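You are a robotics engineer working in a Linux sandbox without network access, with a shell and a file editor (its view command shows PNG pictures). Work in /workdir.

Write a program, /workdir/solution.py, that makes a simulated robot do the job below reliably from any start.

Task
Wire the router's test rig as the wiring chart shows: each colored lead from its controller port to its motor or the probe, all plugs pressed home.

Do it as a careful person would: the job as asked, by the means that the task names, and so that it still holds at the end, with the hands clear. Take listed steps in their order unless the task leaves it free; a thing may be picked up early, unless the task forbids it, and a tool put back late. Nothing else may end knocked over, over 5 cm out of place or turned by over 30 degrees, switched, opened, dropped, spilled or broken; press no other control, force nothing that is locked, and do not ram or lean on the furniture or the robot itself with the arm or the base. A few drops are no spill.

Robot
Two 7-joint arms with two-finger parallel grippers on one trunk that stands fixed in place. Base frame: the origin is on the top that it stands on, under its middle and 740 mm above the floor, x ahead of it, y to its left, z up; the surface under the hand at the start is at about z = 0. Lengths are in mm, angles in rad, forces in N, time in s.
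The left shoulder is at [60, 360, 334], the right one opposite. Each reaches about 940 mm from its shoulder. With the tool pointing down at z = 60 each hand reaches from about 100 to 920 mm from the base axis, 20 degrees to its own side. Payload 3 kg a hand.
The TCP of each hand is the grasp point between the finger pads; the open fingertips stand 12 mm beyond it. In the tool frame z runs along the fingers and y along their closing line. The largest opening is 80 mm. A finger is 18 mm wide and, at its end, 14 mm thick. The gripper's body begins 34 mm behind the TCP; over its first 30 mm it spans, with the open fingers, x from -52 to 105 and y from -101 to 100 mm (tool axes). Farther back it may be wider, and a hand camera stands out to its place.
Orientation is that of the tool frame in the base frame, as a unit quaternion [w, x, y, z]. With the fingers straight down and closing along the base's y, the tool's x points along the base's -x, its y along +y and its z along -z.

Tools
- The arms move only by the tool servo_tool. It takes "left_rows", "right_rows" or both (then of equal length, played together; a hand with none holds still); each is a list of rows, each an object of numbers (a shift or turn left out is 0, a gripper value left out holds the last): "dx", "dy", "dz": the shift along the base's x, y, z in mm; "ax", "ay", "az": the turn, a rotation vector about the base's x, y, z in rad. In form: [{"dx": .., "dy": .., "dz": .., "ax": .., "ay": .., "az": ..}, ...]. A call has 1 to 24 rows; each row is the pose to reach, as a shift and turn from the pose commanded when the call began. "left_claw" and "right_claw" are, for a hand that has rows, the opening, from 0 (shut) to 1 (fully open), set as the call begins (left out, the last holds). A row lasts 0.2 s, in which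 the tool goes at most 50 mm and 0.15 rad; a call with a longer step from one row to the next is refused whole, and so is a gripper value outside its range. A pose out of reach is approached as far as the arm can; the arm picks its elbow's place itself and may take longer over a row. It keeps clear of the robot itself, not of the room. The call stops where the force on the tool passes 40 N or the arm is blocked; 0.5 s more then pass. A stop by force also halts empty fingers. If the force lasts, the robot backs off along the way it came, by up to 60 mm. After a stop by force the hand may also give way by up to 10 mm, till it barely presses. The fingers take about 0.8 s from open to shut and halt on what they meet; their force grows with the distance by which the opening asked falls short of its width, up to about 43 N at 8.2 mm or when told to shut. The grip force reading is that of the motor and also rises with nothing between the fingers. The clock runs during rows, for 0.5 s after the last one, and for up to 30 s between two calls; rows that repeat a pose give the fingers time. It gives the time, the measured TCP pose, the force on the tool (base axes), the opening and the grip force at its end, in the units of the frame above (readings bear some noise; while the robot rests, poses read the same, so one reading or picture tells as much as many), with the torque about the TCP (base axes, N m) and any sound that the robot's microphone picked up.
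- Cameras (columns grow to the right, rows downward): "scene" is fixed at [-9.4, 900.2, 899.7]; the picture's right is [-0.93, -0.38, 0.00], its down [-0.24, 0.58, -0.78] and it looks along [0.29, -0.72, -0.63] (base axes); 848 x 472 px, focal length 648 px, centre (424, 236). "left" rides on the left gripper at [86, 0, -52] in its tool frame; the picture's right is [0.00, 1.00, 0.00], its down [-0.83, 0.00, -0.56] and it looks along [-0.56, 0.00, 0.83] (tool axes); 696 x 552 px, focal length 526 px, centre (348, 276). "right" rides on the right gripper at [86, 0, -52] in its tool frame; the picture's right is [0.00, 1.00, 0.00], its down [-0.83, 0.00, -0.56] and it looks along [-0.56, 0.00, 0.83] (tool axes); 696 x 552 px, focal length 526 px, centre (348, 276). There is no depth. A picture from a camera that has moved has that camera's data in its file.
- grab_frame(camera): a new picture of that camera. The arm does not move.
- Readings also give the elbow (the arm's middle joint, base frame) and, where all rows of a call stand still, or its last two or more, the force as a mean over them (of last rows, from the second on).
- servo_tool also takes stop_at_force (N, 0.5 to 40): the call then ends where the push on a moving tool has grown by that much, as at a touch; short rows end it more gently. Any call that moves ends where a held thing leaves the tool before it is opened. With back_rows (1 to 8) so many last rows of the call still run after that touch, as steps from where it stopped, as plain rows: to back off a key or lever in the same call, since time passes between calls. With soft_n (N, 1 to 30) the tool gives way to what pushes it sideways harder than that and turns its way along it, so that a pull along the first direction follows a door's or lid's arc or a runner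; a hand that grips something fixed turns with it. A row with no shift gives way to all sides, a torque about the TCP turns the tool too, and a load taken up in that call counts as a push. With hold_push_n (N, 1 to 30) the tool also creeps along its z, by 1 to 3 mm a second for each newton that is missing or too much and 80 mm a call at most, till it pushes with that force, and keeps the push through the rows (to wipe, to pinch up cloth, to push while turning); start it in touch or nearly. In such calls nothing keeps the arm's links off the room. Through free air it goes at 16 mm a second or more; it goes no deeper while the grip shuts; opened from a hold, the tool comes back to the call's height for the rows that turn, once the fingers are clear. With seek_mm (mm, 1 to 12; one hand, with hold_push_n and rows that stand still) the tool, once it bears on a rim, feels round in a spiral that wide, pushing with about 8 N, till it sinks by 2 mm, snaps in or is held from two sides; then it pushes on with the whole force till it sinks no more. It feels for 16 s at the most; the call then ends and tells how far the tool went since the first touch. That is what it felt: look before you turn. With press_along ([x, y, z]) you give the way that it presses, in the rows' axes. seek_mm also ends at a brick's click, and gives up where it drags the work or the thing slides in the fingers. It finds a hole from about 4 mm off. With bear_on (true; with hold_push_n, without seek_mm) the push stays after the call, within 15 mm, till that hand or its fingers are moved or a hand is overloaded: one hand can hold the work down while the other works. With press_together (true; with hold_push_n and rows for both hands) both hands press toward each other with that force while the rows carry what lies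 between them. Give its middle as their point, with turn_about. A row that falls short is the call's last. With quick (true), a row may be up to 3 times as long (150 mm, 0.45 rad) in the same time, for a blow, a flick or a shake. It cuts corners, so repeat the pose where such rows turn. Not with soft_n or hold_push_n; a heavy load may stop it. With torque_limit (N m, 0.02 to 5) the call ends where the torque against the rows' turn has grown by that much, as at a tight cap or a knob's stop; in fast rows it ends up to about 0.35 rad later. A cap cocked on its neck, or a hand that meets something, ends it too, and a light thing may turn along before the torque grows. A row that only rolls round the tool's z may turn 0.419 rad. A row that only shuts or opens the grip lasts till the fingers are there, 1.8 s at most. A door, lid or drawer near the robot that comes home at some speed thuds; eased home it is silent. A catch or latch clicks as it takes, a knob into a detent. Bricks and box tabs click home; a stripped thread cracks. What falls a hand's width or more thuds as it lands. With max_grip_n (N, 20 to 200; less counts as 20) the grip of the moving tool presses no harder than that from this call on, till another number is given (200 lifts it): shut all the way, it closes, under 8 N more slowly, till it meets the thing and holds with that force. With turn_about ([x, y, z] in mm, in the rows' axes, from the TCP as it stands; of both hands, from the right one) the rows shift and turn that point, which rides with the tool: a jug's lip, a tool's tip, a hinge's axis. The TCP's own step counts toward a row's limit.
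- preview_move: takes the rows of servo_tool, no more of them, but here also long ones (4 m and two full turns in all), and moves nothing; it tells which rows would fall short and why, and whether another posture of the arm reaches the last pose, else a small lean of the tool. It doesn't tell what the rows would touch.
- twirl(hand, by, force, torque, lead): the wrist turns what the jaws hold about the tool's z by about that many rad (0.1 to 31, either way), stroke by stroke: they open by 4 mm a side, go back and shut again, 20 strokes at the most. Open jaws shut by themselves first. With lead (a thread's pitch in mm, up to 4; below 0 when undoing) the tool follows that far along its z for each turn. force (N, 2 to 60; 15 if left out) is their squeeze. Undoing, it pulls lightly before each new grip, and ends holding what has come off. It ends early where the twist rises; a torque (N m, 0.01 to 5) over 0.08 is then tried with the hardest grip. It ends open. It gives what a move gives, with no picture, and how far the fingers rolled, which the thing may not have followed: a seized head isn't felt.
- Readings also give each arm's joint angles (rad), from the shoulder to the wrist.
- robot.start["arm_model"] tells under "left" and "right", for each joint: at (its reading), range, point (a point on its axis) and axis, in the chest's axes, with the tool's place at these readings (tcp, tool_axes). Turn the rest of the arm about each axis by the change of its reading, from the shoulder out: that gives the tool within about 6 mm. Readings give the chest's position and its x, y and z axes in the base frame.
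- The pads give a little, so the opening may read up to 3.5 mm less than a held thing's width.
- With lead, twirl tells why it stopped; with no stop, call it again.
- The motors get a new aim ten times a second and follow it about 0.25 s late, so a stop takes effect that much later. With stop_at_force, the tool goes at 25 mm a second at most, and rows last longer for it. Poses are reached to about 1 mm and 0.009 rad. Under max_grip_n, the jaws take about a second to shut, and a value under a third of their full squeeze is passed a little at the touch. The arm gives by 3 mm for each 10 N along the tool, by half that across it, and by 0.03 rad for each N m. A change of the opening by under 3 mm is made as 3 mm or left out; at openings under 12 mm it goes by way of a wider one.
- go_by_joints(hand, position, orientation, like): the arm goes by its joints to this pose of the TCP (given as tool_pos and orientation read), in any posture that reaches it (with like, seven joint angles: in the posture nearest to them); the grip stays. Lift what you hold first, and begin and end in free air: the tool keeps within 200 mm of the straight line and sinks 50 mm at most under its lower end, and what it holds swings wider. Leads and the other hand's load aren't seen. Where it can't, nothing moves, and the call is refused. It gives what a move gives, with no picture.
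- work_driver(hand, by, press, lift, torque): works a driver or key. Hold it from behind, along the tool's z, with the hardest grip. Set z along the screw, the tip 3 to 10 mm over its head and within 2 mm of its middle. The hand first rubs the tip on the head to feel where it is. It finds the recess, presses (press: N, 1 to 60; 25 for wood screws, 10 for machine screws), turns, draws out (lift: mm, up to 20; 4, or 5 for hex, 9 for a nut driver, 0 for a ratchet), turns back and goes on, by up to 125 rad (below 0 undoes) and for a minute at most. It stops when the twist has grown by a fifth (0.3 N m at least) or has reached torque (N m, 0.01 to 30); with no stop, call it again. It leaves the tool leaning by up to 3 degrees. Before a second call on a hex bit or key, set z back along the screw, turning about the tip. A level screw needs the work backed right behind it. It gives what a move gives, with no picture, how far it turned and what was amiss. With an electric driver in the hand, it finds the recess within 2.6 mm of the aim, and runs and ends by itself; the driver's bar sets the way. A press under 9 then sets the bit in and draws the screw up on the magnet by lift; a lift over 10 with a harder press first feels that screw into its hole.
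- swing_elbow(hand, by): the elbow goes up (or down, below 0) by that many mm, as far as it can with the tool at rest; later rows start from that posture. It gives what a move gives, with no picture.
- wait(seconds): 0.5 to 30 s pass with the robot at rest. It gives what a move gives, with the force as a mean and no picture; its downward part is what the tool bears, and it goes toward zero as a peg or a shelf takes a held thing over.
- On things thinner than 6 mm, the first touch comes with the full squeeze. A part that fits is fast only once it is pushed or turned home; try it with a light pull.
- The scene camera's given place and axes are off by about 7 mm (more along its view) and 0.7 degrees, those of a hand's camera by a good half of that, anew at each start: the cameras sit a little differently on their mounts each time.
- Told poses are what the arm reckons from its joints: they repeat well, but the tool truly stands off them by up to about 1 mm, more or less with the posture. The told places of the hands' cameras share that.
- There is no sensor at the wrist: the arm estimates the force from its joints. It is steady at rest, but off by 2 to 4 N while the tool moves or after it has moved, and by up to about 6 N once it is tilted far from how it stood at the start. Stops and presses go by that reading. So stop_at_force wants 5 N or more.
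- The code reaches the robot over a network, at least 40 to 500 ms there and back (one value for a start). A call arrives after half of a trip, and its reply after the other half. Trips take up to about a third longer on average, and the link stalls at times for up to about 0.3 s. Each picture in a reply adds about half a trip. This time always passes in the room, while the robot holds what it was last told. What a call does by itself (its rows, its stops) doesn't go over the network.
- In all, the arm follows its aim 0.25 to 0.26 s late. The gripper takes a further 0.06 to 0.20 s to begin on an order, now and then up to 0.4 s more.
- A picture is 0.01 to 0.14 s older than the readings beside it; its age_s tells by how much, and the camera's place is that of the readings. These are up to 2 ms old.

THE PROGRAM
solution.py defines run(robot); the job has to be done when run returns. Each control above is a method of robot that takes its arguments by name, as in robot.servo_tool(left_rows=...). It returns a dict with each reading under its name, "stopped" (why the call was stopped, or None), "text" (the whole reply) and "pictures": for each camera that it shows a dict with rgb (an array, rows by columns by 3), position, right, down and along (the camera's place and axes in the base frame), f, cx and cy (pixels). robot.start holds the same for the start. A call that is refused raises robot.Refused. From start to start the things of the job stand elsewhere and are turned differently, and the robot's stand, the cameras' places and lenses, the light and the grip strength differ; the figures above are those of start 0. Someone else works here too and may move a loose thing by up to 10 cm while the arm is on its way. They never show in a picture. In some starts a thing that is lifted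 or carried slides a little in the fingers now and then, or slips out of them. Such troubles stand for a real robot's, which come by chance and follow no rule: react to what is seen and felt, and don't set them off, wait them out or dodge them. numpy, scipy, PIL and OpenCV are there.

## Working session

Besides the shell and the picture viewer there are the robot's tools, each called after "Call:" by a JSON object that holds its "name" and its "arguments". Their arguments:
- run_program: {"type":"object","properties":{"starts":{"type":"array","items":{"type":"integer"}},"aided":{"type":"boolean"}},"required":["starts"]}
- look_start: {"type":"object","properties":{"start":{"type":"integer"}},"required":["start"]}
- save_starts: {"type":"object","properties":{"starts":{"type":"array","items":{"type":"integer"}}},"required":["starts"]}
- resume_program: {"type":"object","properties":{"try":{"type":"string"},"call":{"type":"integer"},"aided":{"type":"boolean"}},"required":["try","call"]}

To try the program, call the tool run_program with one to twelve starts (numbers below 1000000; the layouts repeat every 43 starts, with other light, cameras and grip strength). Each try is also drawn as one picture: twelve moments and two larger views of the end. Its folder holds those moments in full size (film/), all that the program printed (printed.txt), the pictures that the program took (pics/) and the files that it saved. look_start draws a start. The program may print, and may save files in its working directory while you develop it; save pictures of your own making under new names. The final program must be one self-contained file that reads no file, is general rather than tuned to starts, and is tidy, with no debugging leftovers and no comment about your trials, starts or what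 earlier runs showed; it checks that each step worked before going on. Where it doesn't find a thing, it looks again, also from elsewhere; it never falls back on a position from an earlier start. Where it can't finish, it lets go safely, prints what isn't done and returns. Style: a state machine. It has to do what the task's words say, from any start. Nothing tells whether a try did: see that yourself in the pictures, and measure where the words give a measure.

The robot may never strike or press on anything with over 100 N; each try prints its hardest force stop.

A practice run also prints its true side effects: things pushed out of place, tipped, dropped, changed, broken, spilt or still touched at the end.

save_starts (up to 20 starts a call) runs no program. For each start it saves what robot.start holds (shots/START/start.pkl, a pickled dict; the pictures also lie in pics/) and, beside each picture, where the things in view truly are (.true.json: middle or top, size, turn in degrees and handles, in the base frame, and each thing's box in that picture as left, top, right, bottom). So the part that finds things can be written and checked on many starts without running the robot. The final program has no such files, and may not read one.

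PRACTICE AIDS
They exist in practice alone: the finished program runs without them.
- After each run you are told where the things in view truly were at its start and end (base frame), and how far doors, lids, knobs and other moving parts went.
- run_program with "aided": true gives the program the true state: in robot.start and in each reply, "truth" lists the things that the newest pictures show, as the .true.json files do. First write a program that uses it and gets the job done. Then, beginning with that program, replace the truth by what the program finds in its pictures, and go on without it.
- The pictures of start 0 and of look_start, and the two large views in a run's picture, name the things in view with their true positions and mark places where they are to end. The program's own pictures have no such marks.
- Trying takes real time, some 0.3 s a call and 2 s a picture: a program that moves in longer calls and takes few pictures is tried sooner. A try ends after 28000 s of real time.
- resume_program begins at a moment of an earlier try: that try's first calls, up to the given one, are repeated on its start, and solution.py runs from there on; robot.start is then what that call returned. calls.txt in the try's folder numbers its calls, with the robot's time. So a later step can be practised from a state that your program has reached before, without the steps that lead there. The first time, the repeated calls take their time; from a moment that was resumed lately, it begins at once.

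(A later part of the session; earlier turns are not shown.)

View /workdir/dev/m0.png

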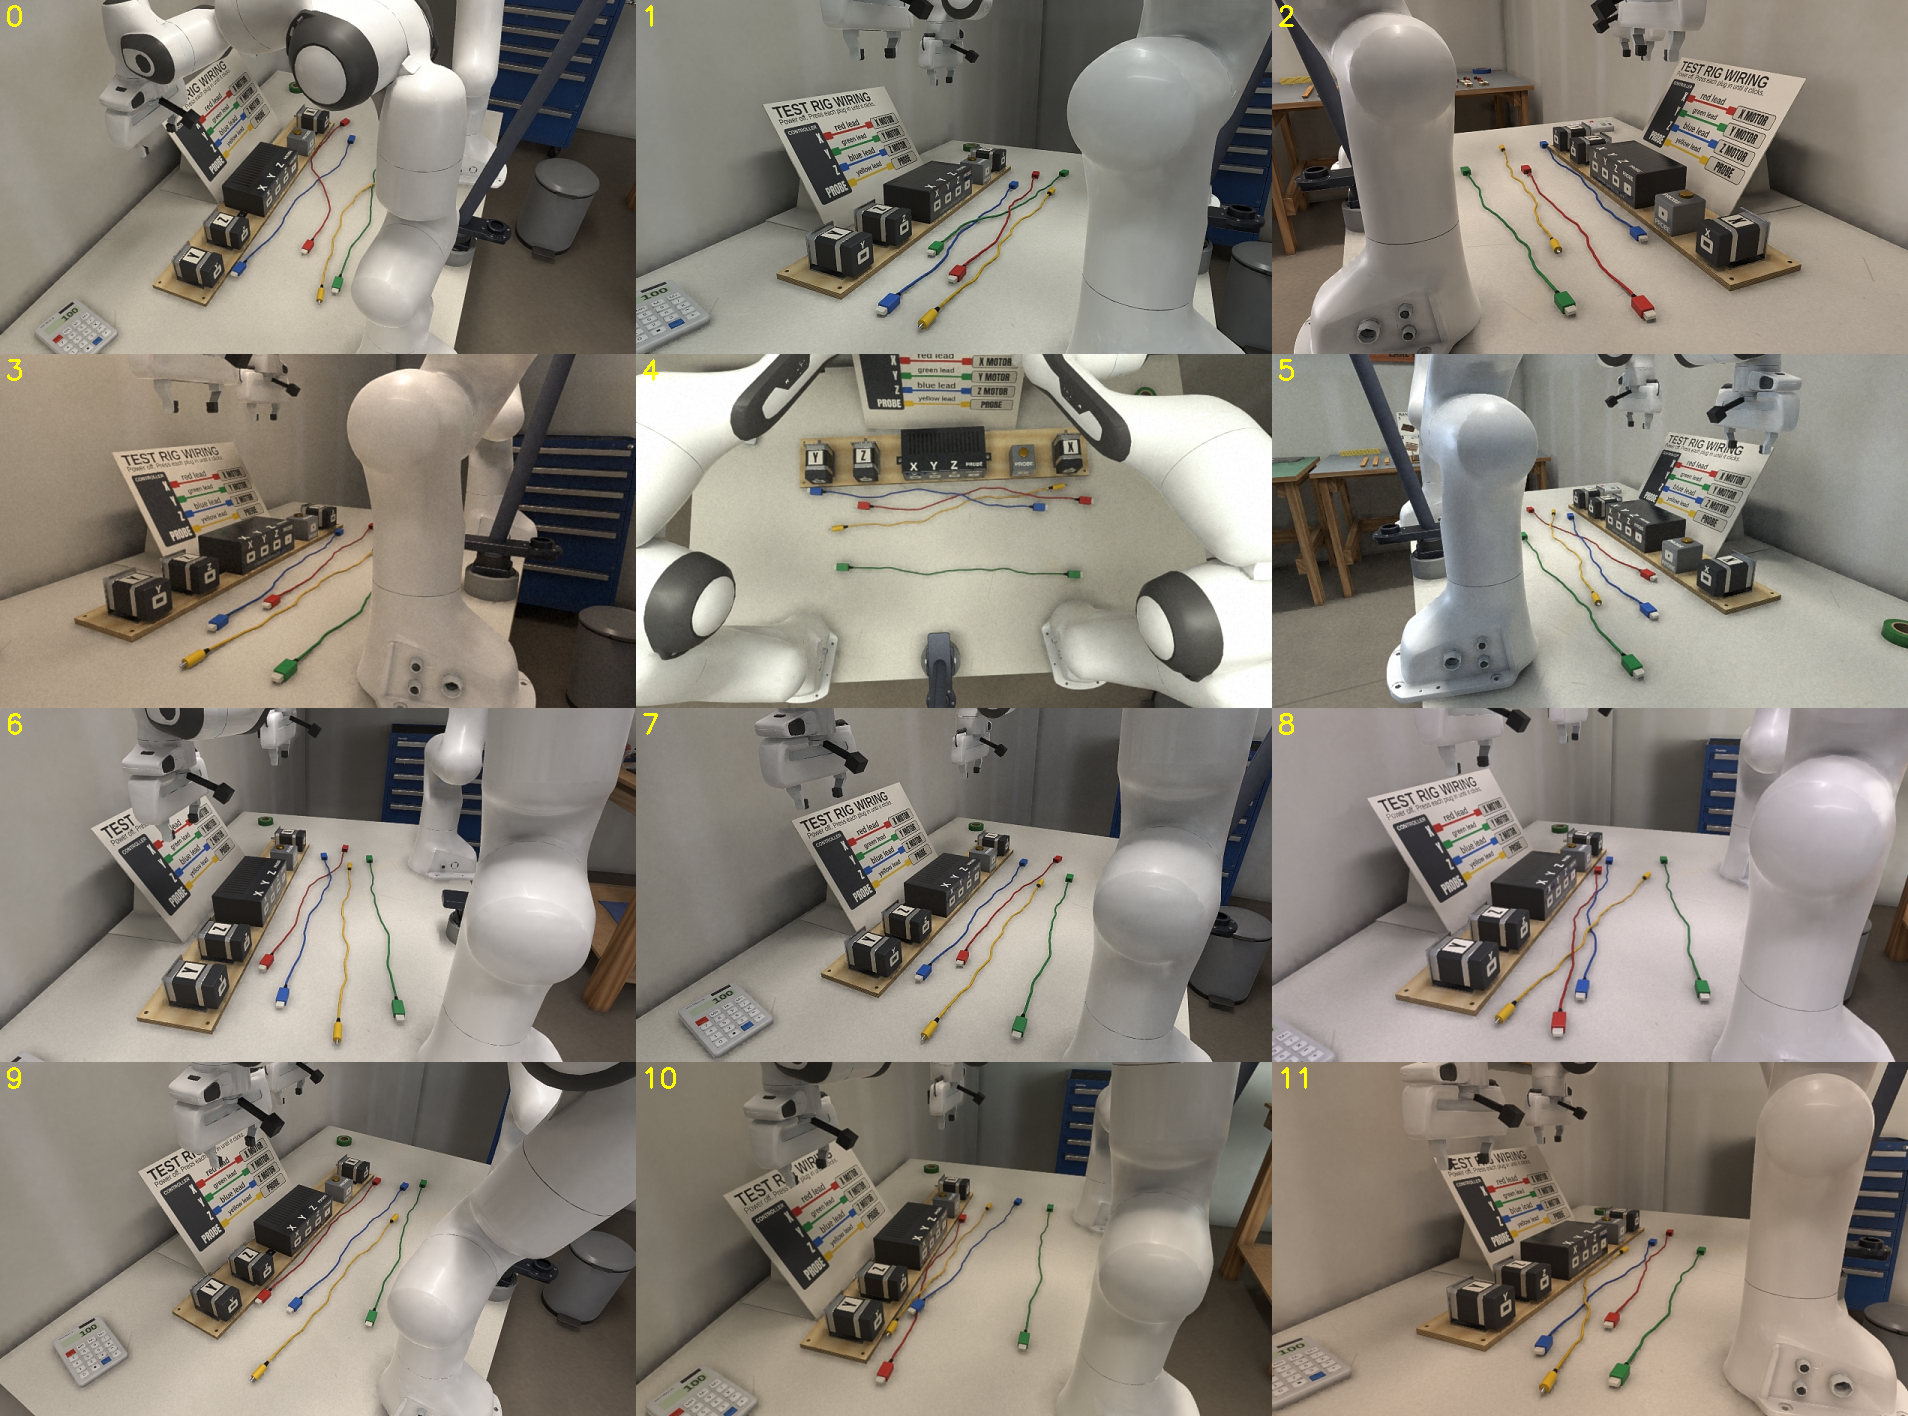

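View /workdir/dev/m1.png

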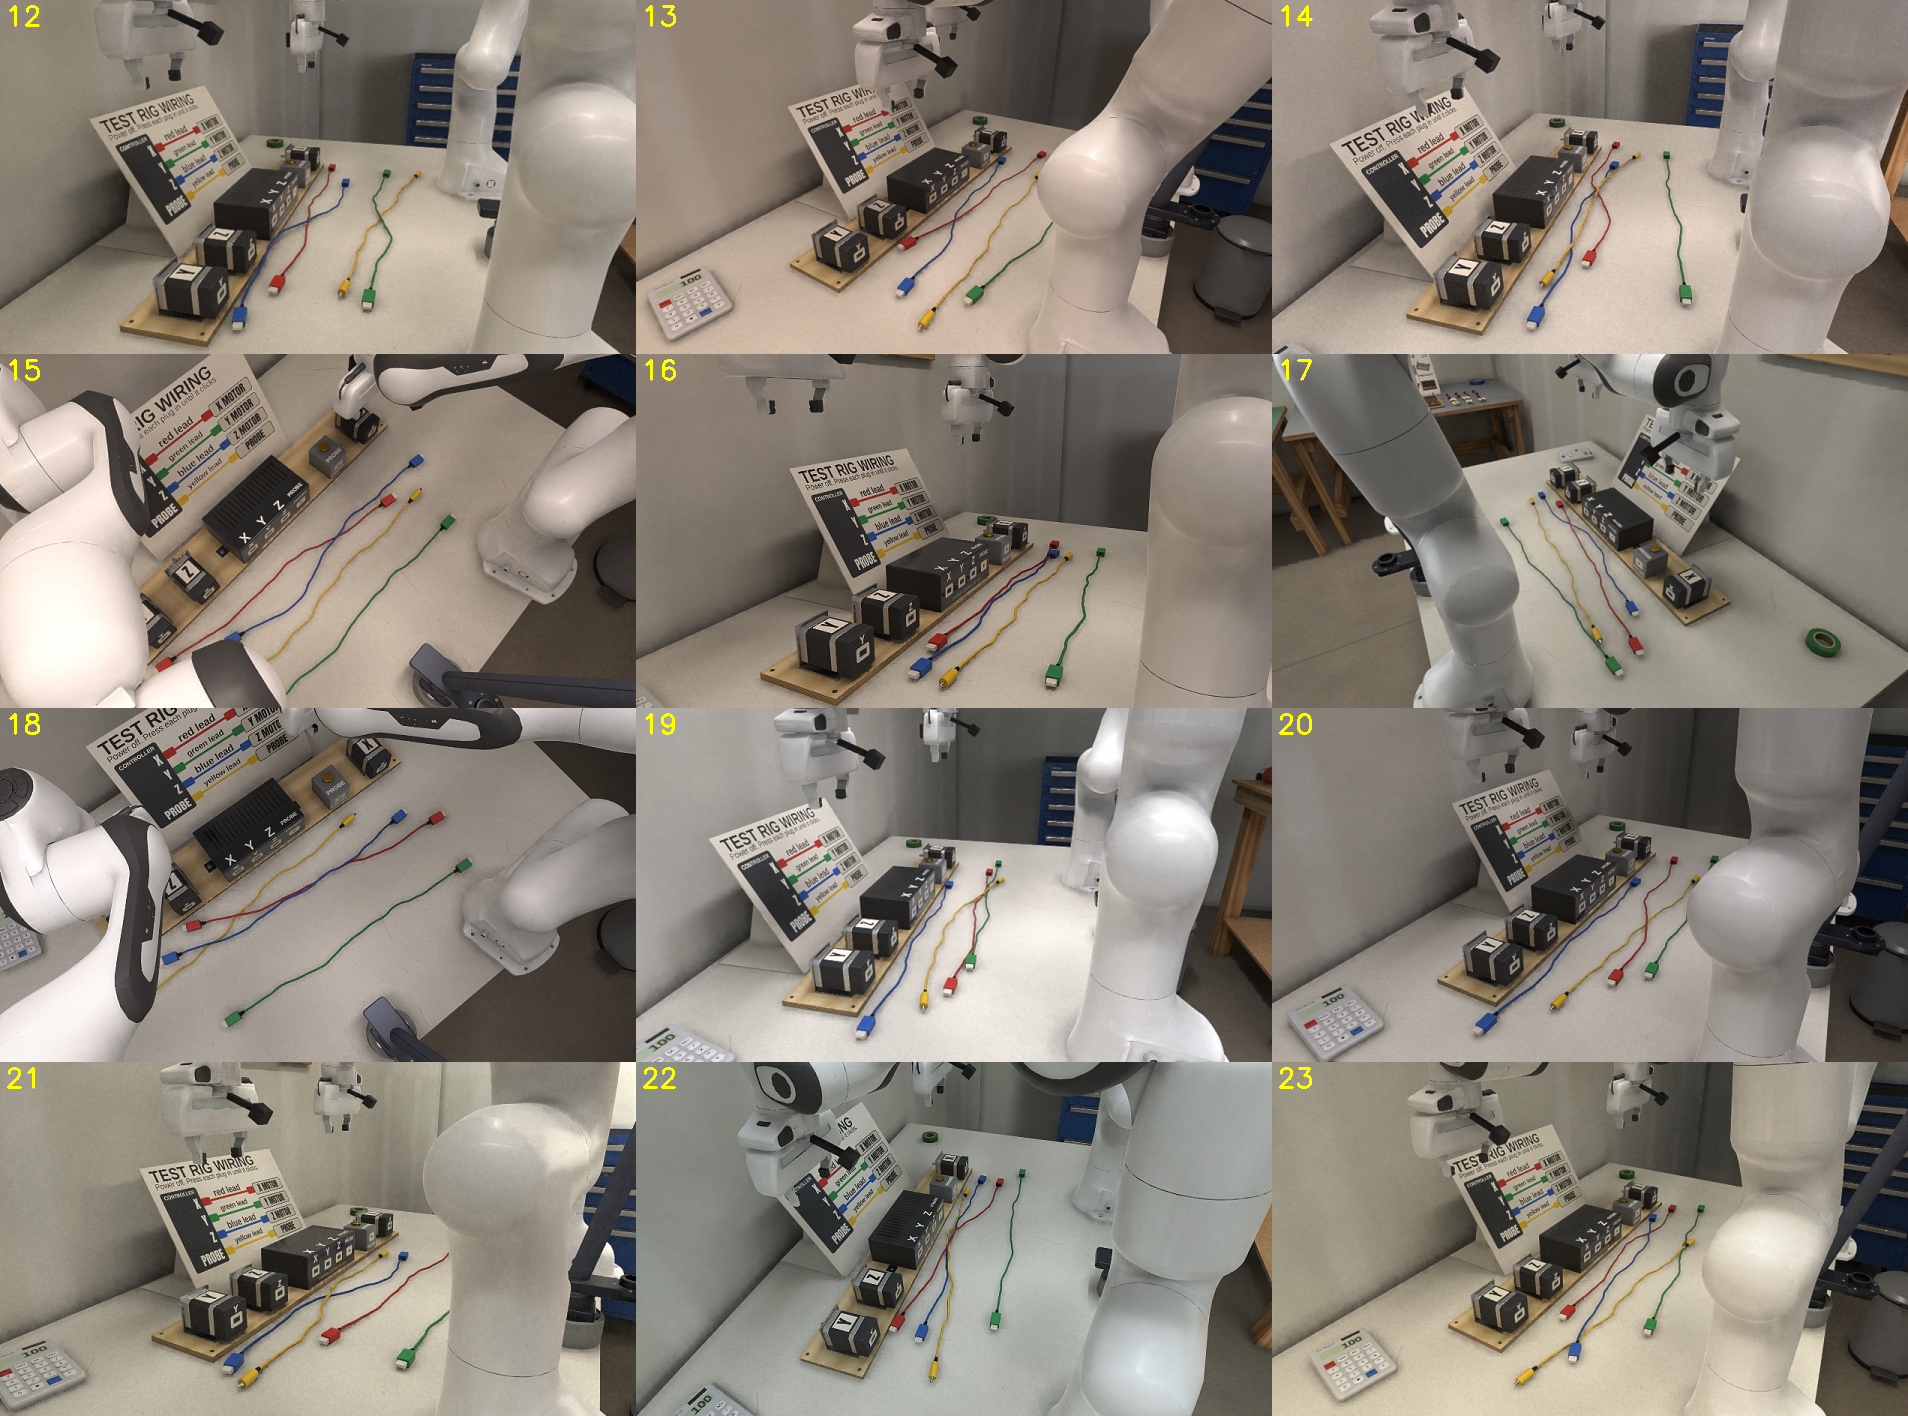

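View /workdir/dev/m2.png

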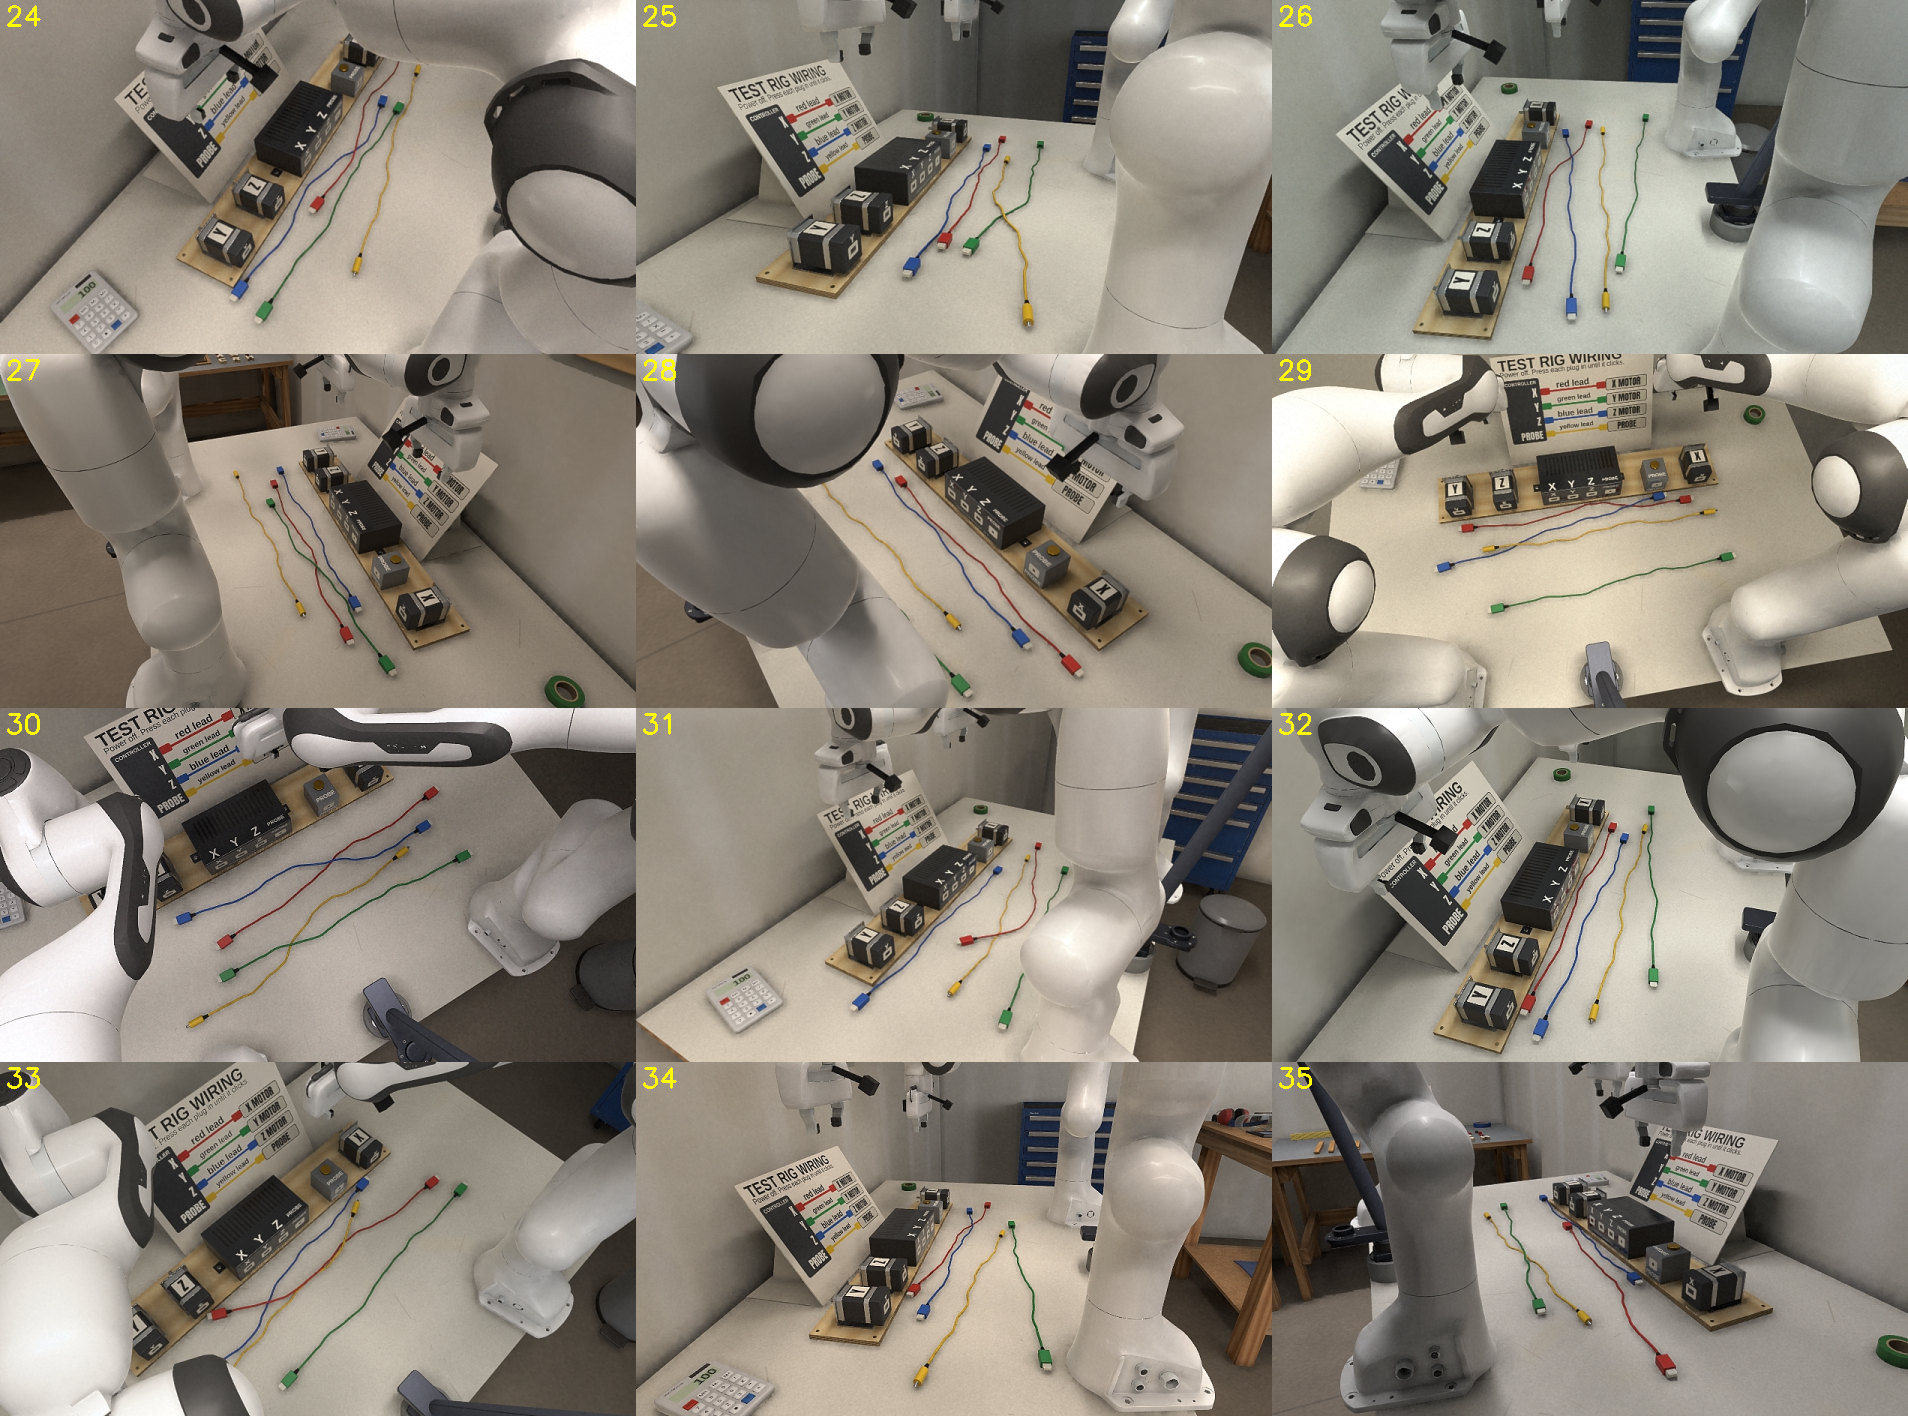

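View /workdir/dev/m3.png

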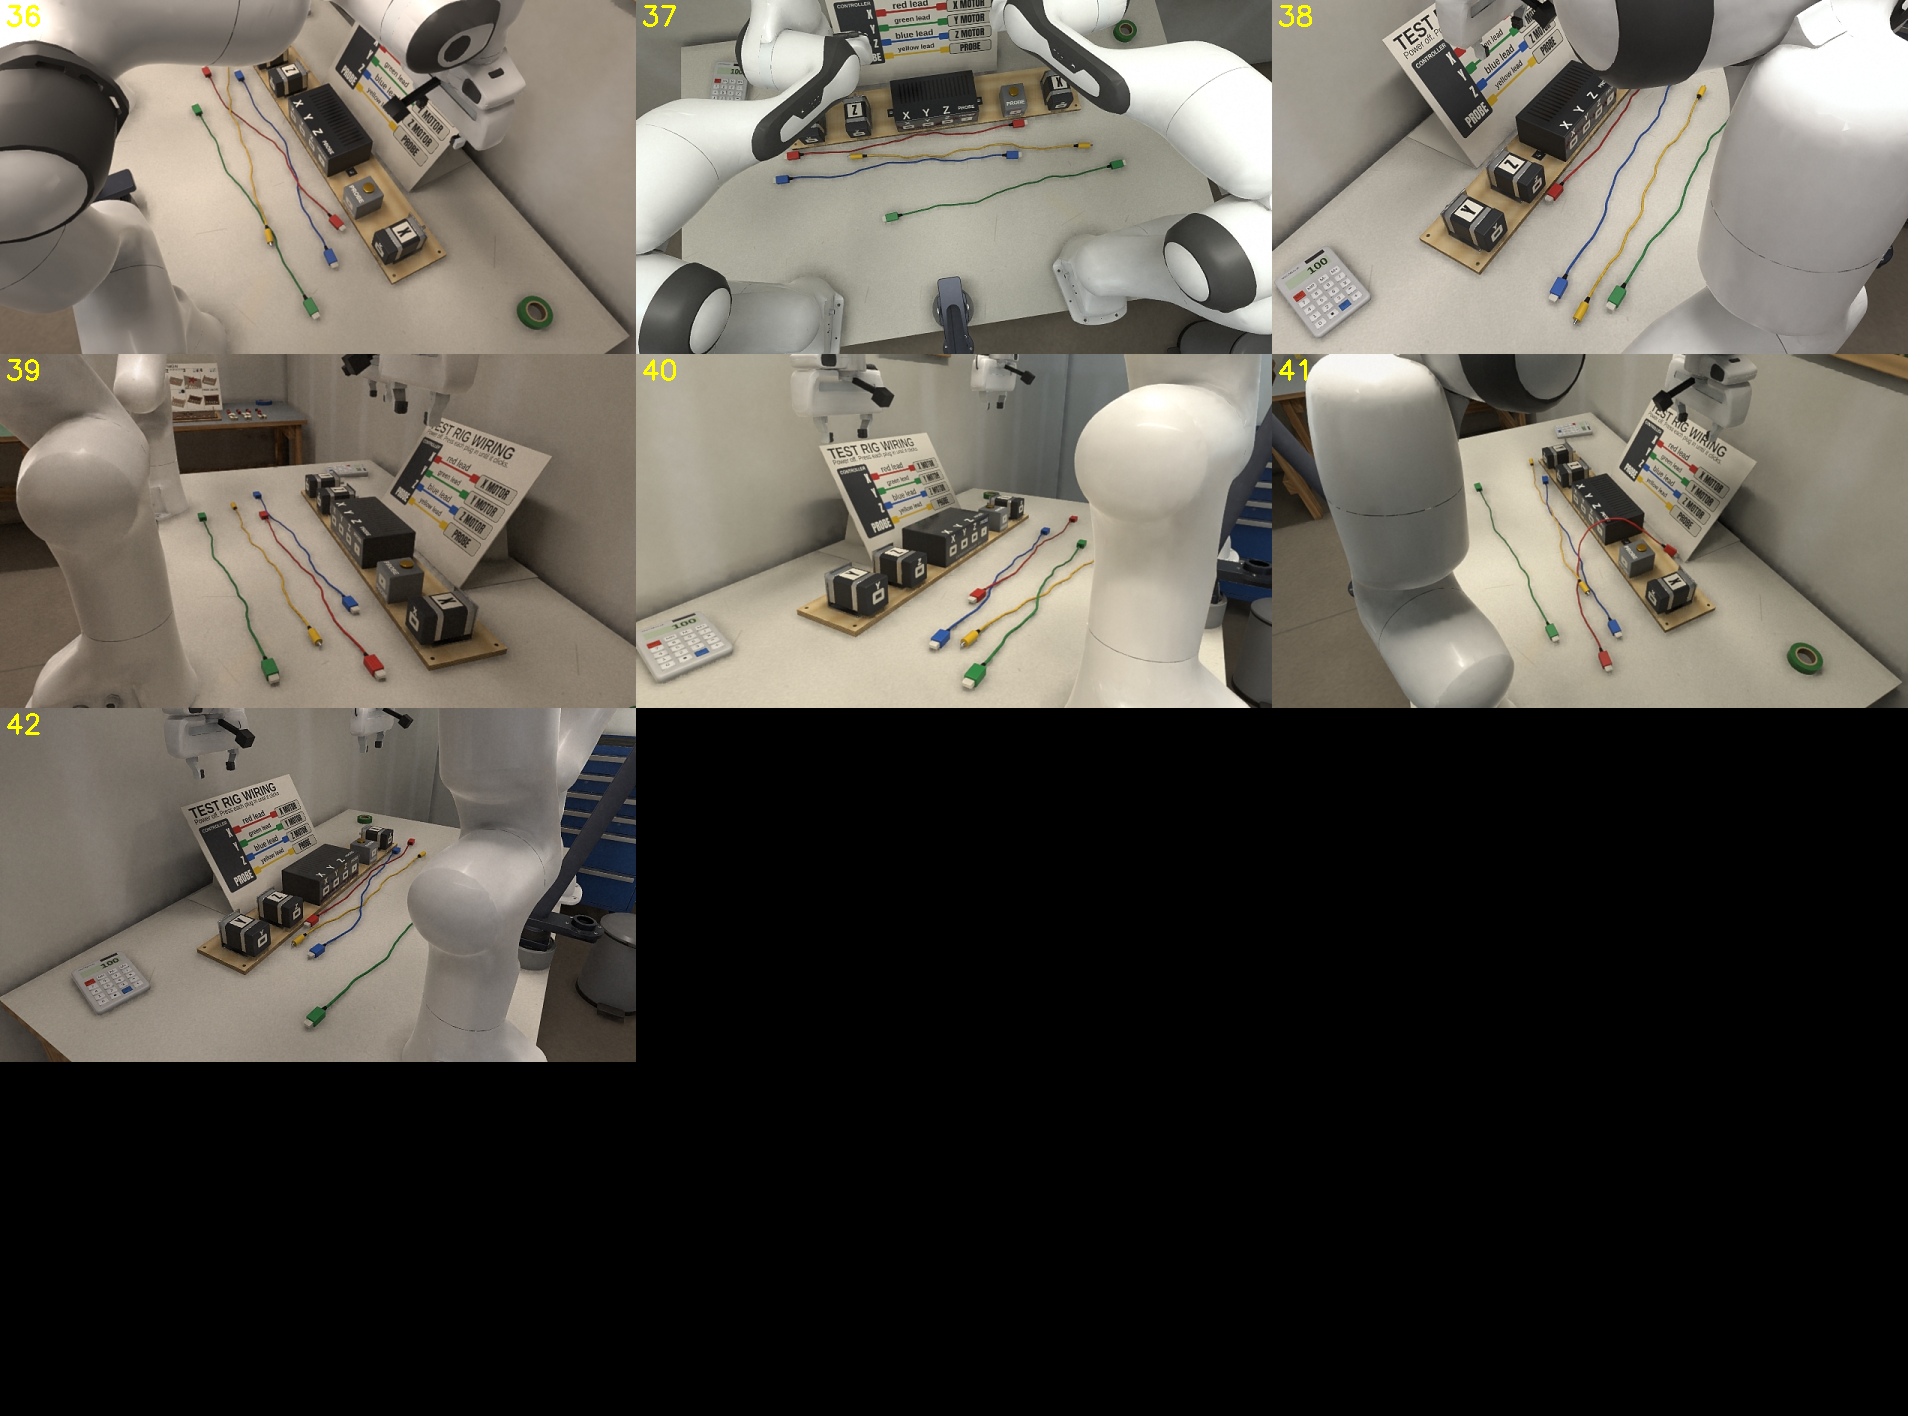

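```bash
cd /workdir && cat > dev/base0.py <<'E'
import numpy as np, pickle, time, math
from scipy.spatial.transform import Rotation as Rot

def q2R(q): return Rot.from_quat([q[1],q[2],q[3],q[0]]).as_matrix()
def R2q(R):
    q=Rot.from_matrix(R).as_quat(); return [float(q[3]),float(q[0]),float(q[1]),float(q[2])]
DOWN=np.diag([-1.,1.,-1.])
def ori(yaw=0.,pitch=0.):
    # pitch>0: fingers lean toward heading
    return Rot.from_euler('z',yaw).as_matrix()@Rot.from_euler('y',-pitch).as_matrix()@DOWN
class Rb:
    def __init__(s,robot):
        s.r=robot; s.last=robot.start; s.log=[]
    def pose(s,h): return np.array(s.last[h+'_tool_pos']),q2R(s.last[h+'_orientation'])
    def rows(s,h,p,R,n=None,step=45,rstep=0.14):
        p0,R0=s.pose(h); d=np.array(p)-p0; rv=Rot.from_matrix(R@R0.T).as_rotvec()
        if n is None: n=max(1,int(np.ceil(max(np.linalg.norm(d)/step,np.linalg.norm(rv)/rstep))))
        return [dict(zip(['dx','dy','dz','ax','ay','az'],map(float,np.r_[d,rv]*(i+1)/n))) for i in range(n)]
    def go(s,tg,**kw):
        n=max(len(s.rows(h,*v)) for h,v in tg.items())
        a={h+'_rows':s.rows(h,*v,n=n) for h,v in tg.items()}
        t=time.time()
        s.last=s.r.servo_tool(**a,**kw)
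        print('go',n,round(time.time()-t,2),s.last['t'],s.last['stopped'],list(s.last['pictures']),[(h,s.last[h+'_tool_pos'],np.round(v[0])) for h,v in tg.items()])
        return s.last
    def pic(s,c):
        t=time.time()
        r=s.r.grab_frame(camera=c)
        s.log.append(r)
        print('pic',c,round(time.time()-t,2))
        return r
E
cat dev/base0.py - > solution.py <<'E'
def run(robot):
    b=Rb(robot)
    print([x for x in dir(robot) if not x.startswith('_')])
    b.go({'left':([400,220,330],ori(0,0)),'right':([400,-260,330],ori(0,0))})
    print(b.last['text']); print(b.last.keys())
    b.go({'left':([330,220,330],ori(0,-0.45)),'right':([330,-260,330],ori(0,-0.45))})
    r=b.pic('left'); print(r['text'],r.keys()); b.pic('right')
    print(r.get('truth'))
    b.go({'left':([470,230,100],ori(0,0.0)),'right':([470,-300,100],ori(0,0.0))})
    b.pic('left'); b.pic('right')
    b.go({'left':([440,180,70],ori(0,0.3)),'right':([440,-80,70],ori(0,0.3))})
    b.pic('left'); b.pic('right')
    b.go({'left':([300,230,60],ori(0,0.0)),'right':([400,-120,100],ori(0,0.3))})
    b.pic('left'); b.pic('right');b.pic('scene')
    pickle.dump(b.log,open('log.pkl','wb'))
E
```

```text
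(no output)
```

Call:
{"name": "run_program", "arguments": {"starts": [0], "aided": true}}

```text
start 0: the program ran to its end; ended at 15 s after 14 calls; force stops 0; side effects: none; picture: runs/005_start0/film.png
truly, at the start (base frame, mm): green lead middle [246.0, -100.0, 3.0]; green plug middle [225.0, 205.0, 8.0], turned 5.0 degrees; yellow lead middle [260.0, -52.0, 4.0]; yellow plug middle [249.0, 248.0, 7.0], turned 14.0 degrees; red lead middle [407.0, -161.0, 4.0]; red plug middle [332.0, 123.0, 8.0], turned -3.0 degrees; red plug middle [441.0, -448.0, 8.0], turned 163.0 degrees; blue lead middle [415.0, -55.0, 3.0]; blue plug middle [454.0, 250.0, 8.0], turned -6.0 degrees; blue plug middle [387.0, -359.0, 8.0], turned -176.0 degrees; wiring chart middle [718.0, -137.0, 133.0], turned -88.0 degrees; calculator middle [680.0, 530.0, 10.0], turned -102.0 degrees
truly, at the end (base frame, mm): green lead middle [246.0, -100.0, 3.0]; green plug middle [225.0, 205.0, 8.0], turned 5.0 degrees; green plug middle [282.0, -405.0, 8.0], turned -174.0 degrees; yellow lead middle [260.0, -52.0, 4.0]; yellow plug middle [249.0, 248.0, 7.0], turned 14.0 degrees; red lead middle [407.0, -161.0, 4.0]; red plug middle [332.0, 123.0, 8.0], turned -3.0 degrees; blue lead middle [415.0, -55.0, 3.0]; blue plug middle [454.0, 250.0, 8.0], turned -6.0 degrees; wiring chart middle [718.0, -137.0, 133.0], turned -88.0 degrees
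force', 'right_wrist_torque', 'right_grip_width', 'right_grip_force', 'right_joint angles', 'right_elbow', "left joints allow a turn about the tool's z of", "right joints allow a turn about the tool's z of", 'chest position', 'chest axes', 'truth', 'pictures'])
go 4 1.13 3.6 None [] [('left', [330.7, 219.7, 330.8], array([330, 220, 330])), ('right', [330.6, -260.3, 330.7], array([ 330, -260,  330]))]
pic left 1.39
taken dict_keys(['stopped', 'text', 'taken', 'truth', 'pictures'])
pic right 1.23
[{'name': 'green lead', 'centre': [246.0, -100.0, 3.0], 'corners': [[280.0, -380.0, 7.0], [280.0, -380.0, 7.0], [227.0, 180.0, 7.0], [227.0, 180.0, 7.0]], 'top_z': 7.0}, {'name': 'green plug', 'centre': [225.0, 205.0, 8.0], 'size': [20.0, 15.0, 54.0], 'yaw': 5.0, 'tilt': 90, 'foot_top_z': [0.0, 15.0]}, {'name': 'yellow lead', 'centre': [260.0, -52.0, 4.0], 'corners': [[189.0, -319.0, 7.0], [255.0, 225.0, 7.0], [255.0, 225.0, 7.0], [189.0, -319.0, 7.0]], 'top_z': 7.0}, {'name': 'yellow plug', 'centre': [249.0, 248.0, 7.0], 'size': [15.0, 15.0, 54.0], 'yaw': 14.0, 'tilt': 90, 'foot_top_z': [0.0, 15.0]}, {'name': 'red lead', 'centre': [407.0, -161.0, 4.0], 'corners': [[449.0, -424.0, 7.0], [449.0, -424.0, 7.0], [331.0, 98.0, 7.0], [331.0, 98.0, 7.0]], 'top_z': 7.0}, {'name': 'red plug', 'centre': [332.0, 123.0, 8.0], 'size': [20.0, 15.0, 54.0], 'yaw': -3.0, 'tilt': 90, 'foot_top_z': [0.0, 15.0]}, {'name': 'red plug', 'centre': [441.0, -448.0, 8.0], 'size': [20.0, 15.0, 54.0], 'yaw': 163.0, 'tilt': 90, 'foot_top_z': [0.0, 15.0]}, {'name': 'blue lead', 'centre': [415.0, -55.0, 3.0], 'corners': [[385.0, -334.0, 7.0], [451.0, 225.0, 7.0], [451.0, 225.0, 7.0], [385.0, -334.0, 7.0]], 'top_z': 7.0}, {'name': 'blue plug', 'centre': [454.0, 250.0, 8.0], 'size': [20.0, 15.0, 54.0], 'yaw': -6.0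, 'tilt': 90, 'foot_top_z': [0.0, 15.0]}, {'name': 'blue plug', 'centre': [387.0, -359.0, 8.0], 'size': [20.0, 15.0, 54.0], 'yaw': -176.0, 'tilt': 90, 'foot_top_z': [0.0, 15.0]}]
go 7 2.11 6.6 None [] [('left', [469.7, 230.1, 99.6], array([470, 230, 100])), ('right', [469.9, -299.4, 99.5], array([ 470, -300,  100]))]
pic left 1.67
pic right 1.61
go 5 2.54 9.4 None [] [('left', [440.4, 179.8, 70.4], array([440, 180,  70])), ('right', [439.5, -79.8, 70.1], array([440, -80,  70]))]
pic left 1.45
pic right 1.39
go 4 3.66 14.0 None [] [('left', [299.6, 230.4, 60.1], array([300, 230,  60])), ('right', [400.0, -120.2, 100.0], array([ 400, -120,  100]))]
pic left 1.67
pic right 1.28
pic scene 1.34
```

```bash
cd /workdir && ls -R runs/005_start0 | head -60; head -c 2500 runs/005_start0/printed.txt; cat runs/005_start0/calls.txt | cut -c1-200; cat > dev/grid.py <<'E'
import sys,cv2,numpy as np
out=sys.argv[1]; nc=int(sys.argv[2]); sc=float(sys.argv[3]); ims=[]
for f in sys.argv[4:]:
    im=cv2.imread(f); 
    c=np.zeros((552,696,3),np.uint8)
    if im.shape[1]!=696: im=cv2.resize(im,(696,int(im.shape[0]*696/im.shape[1])),interpolation=cv2.INTER_AREA)
    c[:im.shape[0]]=im[:552]
    c=cv2.resize(c,None,fx=sc,fy=sc,interpolation=cv2.INTER_AREA)
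    cv2.putText(c,f.split('/')[-1][:-4],(3,15),0,0.5,(255,0,255),1); ims.append(c)
while len(ims)%nc: ims.append(ims[0]*0)
cv2.imwrite(out,np.vstack([np.hstack(ims[i:i+nc]) for i in range(0,len(ims),nc)]))
E
python3 dev/grid.py dev/g.png 2 1 $(ls runs/005_start0/pics/*.png | grep -v 000_ | head -6)
```

```text
runs/005_start0:
calls.txt
film
film.png
log.pkl
pics
printed.txt
solution.py

runs/005_start0/film:
00_0s.png
01_0s.png
02_7s.png
03_7s.png
04_7s.png
05_14s.png
06_14s.png
07_15s.png
08_15s.png
09_15s.png
10_15s.png
11_15s.png

runs/005_start0/pics:
000_left.json
000_left.png
000_right.json
000_right.png
000_scene.json
000_scene.png
003_left.json
003_left.png
004_right.json
004_right.png
007_left.json
007_left.png
008_right.json
008_right.png
010_left.json
010_left.png
011_right.json
011_right.png
014_left.json
014_left.png
015_right.json
015_right.png
016_scene.json
016_scene.png
['Refused', 'start']
go 6 2.35 2.1 None [] [('left', [399.1, 220.4, 329.8], array([400, 220, 330])), ('right', [399.5, -259.9, 329.7], array([ 400, -260,  330]))]
t: 2.1
left_tool_pos: [399.1, 220.4, 329.8]
left_orientation: [0.001, 0.001, 1.0, 0.0]
left_contact_force: [1.6, 0.8, 0.9]
left_wrist_torque: [0.01, -0.02, 0.02]
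left_grip_width: 80.1
left_grip_force: 0.1
left_joint angles: [0.222, -0.569, 0.157, 2.623, 0.096, 1.082, 0.309]
left_elbow: [-42.0, 369.9, 644.0]
right_tool_pos: [399.5, -259.9, 329.7]
right_orientation: [0.001, 0.0, 1.0, 0.0]
right_contact_force: [1.5, 1.2, -0.7]
right_wrist_torque: [-0.09, 0.24, 0.12]
right_grip_width: 80.1
right_grip_force: 0.0
right_joint angles: [0.155, -0.613, 0.122, 2.658, 0.079, 1.091, 0.22]
right_elbow: [-55.1, -368.1, 640.0]
left joints allow a turn about the tool's z of: [5.061, -2.269]
right joints allow a turn about the tool's z of: [2.443, -4.887]
chest position: [-0.2, -0.0, 333.9]
chest axes: [[1.0, 0.0, 0.0], [0.0, 1.0, 0.0], [0.0, 0.0, 1.0]]
dict_keys(['stopped', 'text', 't', 'left_tool_pos', 'left_orientation', 'left_contact_force', 'left_wrist_torque', 'left_grip_width', 'left_grip_force', 'left_joint angles', 'left_elbow', 'right_tool_pos', 'right_orientation', 'right_contact_force', 'right_wrist_torque', 'right_grip_width', 'right_grip_force', 'right_joint angles', 'right_elbow', "left joints allow a turn about the tool's z of", "right joints allow a turn about the tool's z of", 'chest position', 'chest axes', 'truth', 'pictures'])
go 4 1.13 3.6 None [] [('left', [330.7, 219.7, 330.8], array([330, 220, 330])), ('right', [330.6, -260.3, 330.7], array([ 330, -260,  330]))]
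pic left 1.39
taken dict_keys(['stopped', 'text', 'taken', 'truth', 'pictures'])
pic right 1.23
[{'name': 'green lead', 'centre': [246.0, -100.0, 3.0], 'corners': [[280.0, -380.0, 7.0], [280.0, -380.0, 7.0], [227.0, 180.0, 7.0], [227.0, 180.0, 7.0]], 'top_z': 7.0}, {'name': 'green plug', 'centre': [225.0, 205.0, 8.0], 'size': [20.0, 15.0, 54.0], 'yaw': 5.0, 'tilt': 90, 'foot_top_z': [0.0, 15.0]}, {'name': 'yellow lead', 'centre': [260.0, -52.0, 4.0], 'corners': [[189.0, -319.0, 7.0], [255.0, 225.0, 7.0], [255.0, 225.0, 7.0], [189.0, -319.0, 7.0]], 'top_z': 7.0}, {'name': 'yellow plug', 'centre': [249.0, 248.0, 7.0], 'size': [15.0, 15.0, 54.0], 'yaw': 14.0, 'tilt': 90, 'foot_top_z': [0.0, 15.0]}, {'name': 'red lead', 'centre': [407.0, -161.0, 4.0], 'corners': [[449.0, -424.0, 7.0], [449.0, -424.0, 7.0], [331.0, 98.0, 7.0], [331.0, 91 2.1 s servo_tool
2 3.6 s servo_tool
3 3.9 s grab_frame
4 4.3 s grab_frame
5 6.6 s servo_tool
6 6.9 s grab_frame
7 7.3 s grab_frame
8 9.4 s servo_tool
9 9.7 s grab_frame
10 10.1 s grab_frame
11 14.0 s servo_tool
12 14.3 s grab_frame
13 14.7 s grab_frame
14 15.1 s grab_frame
```

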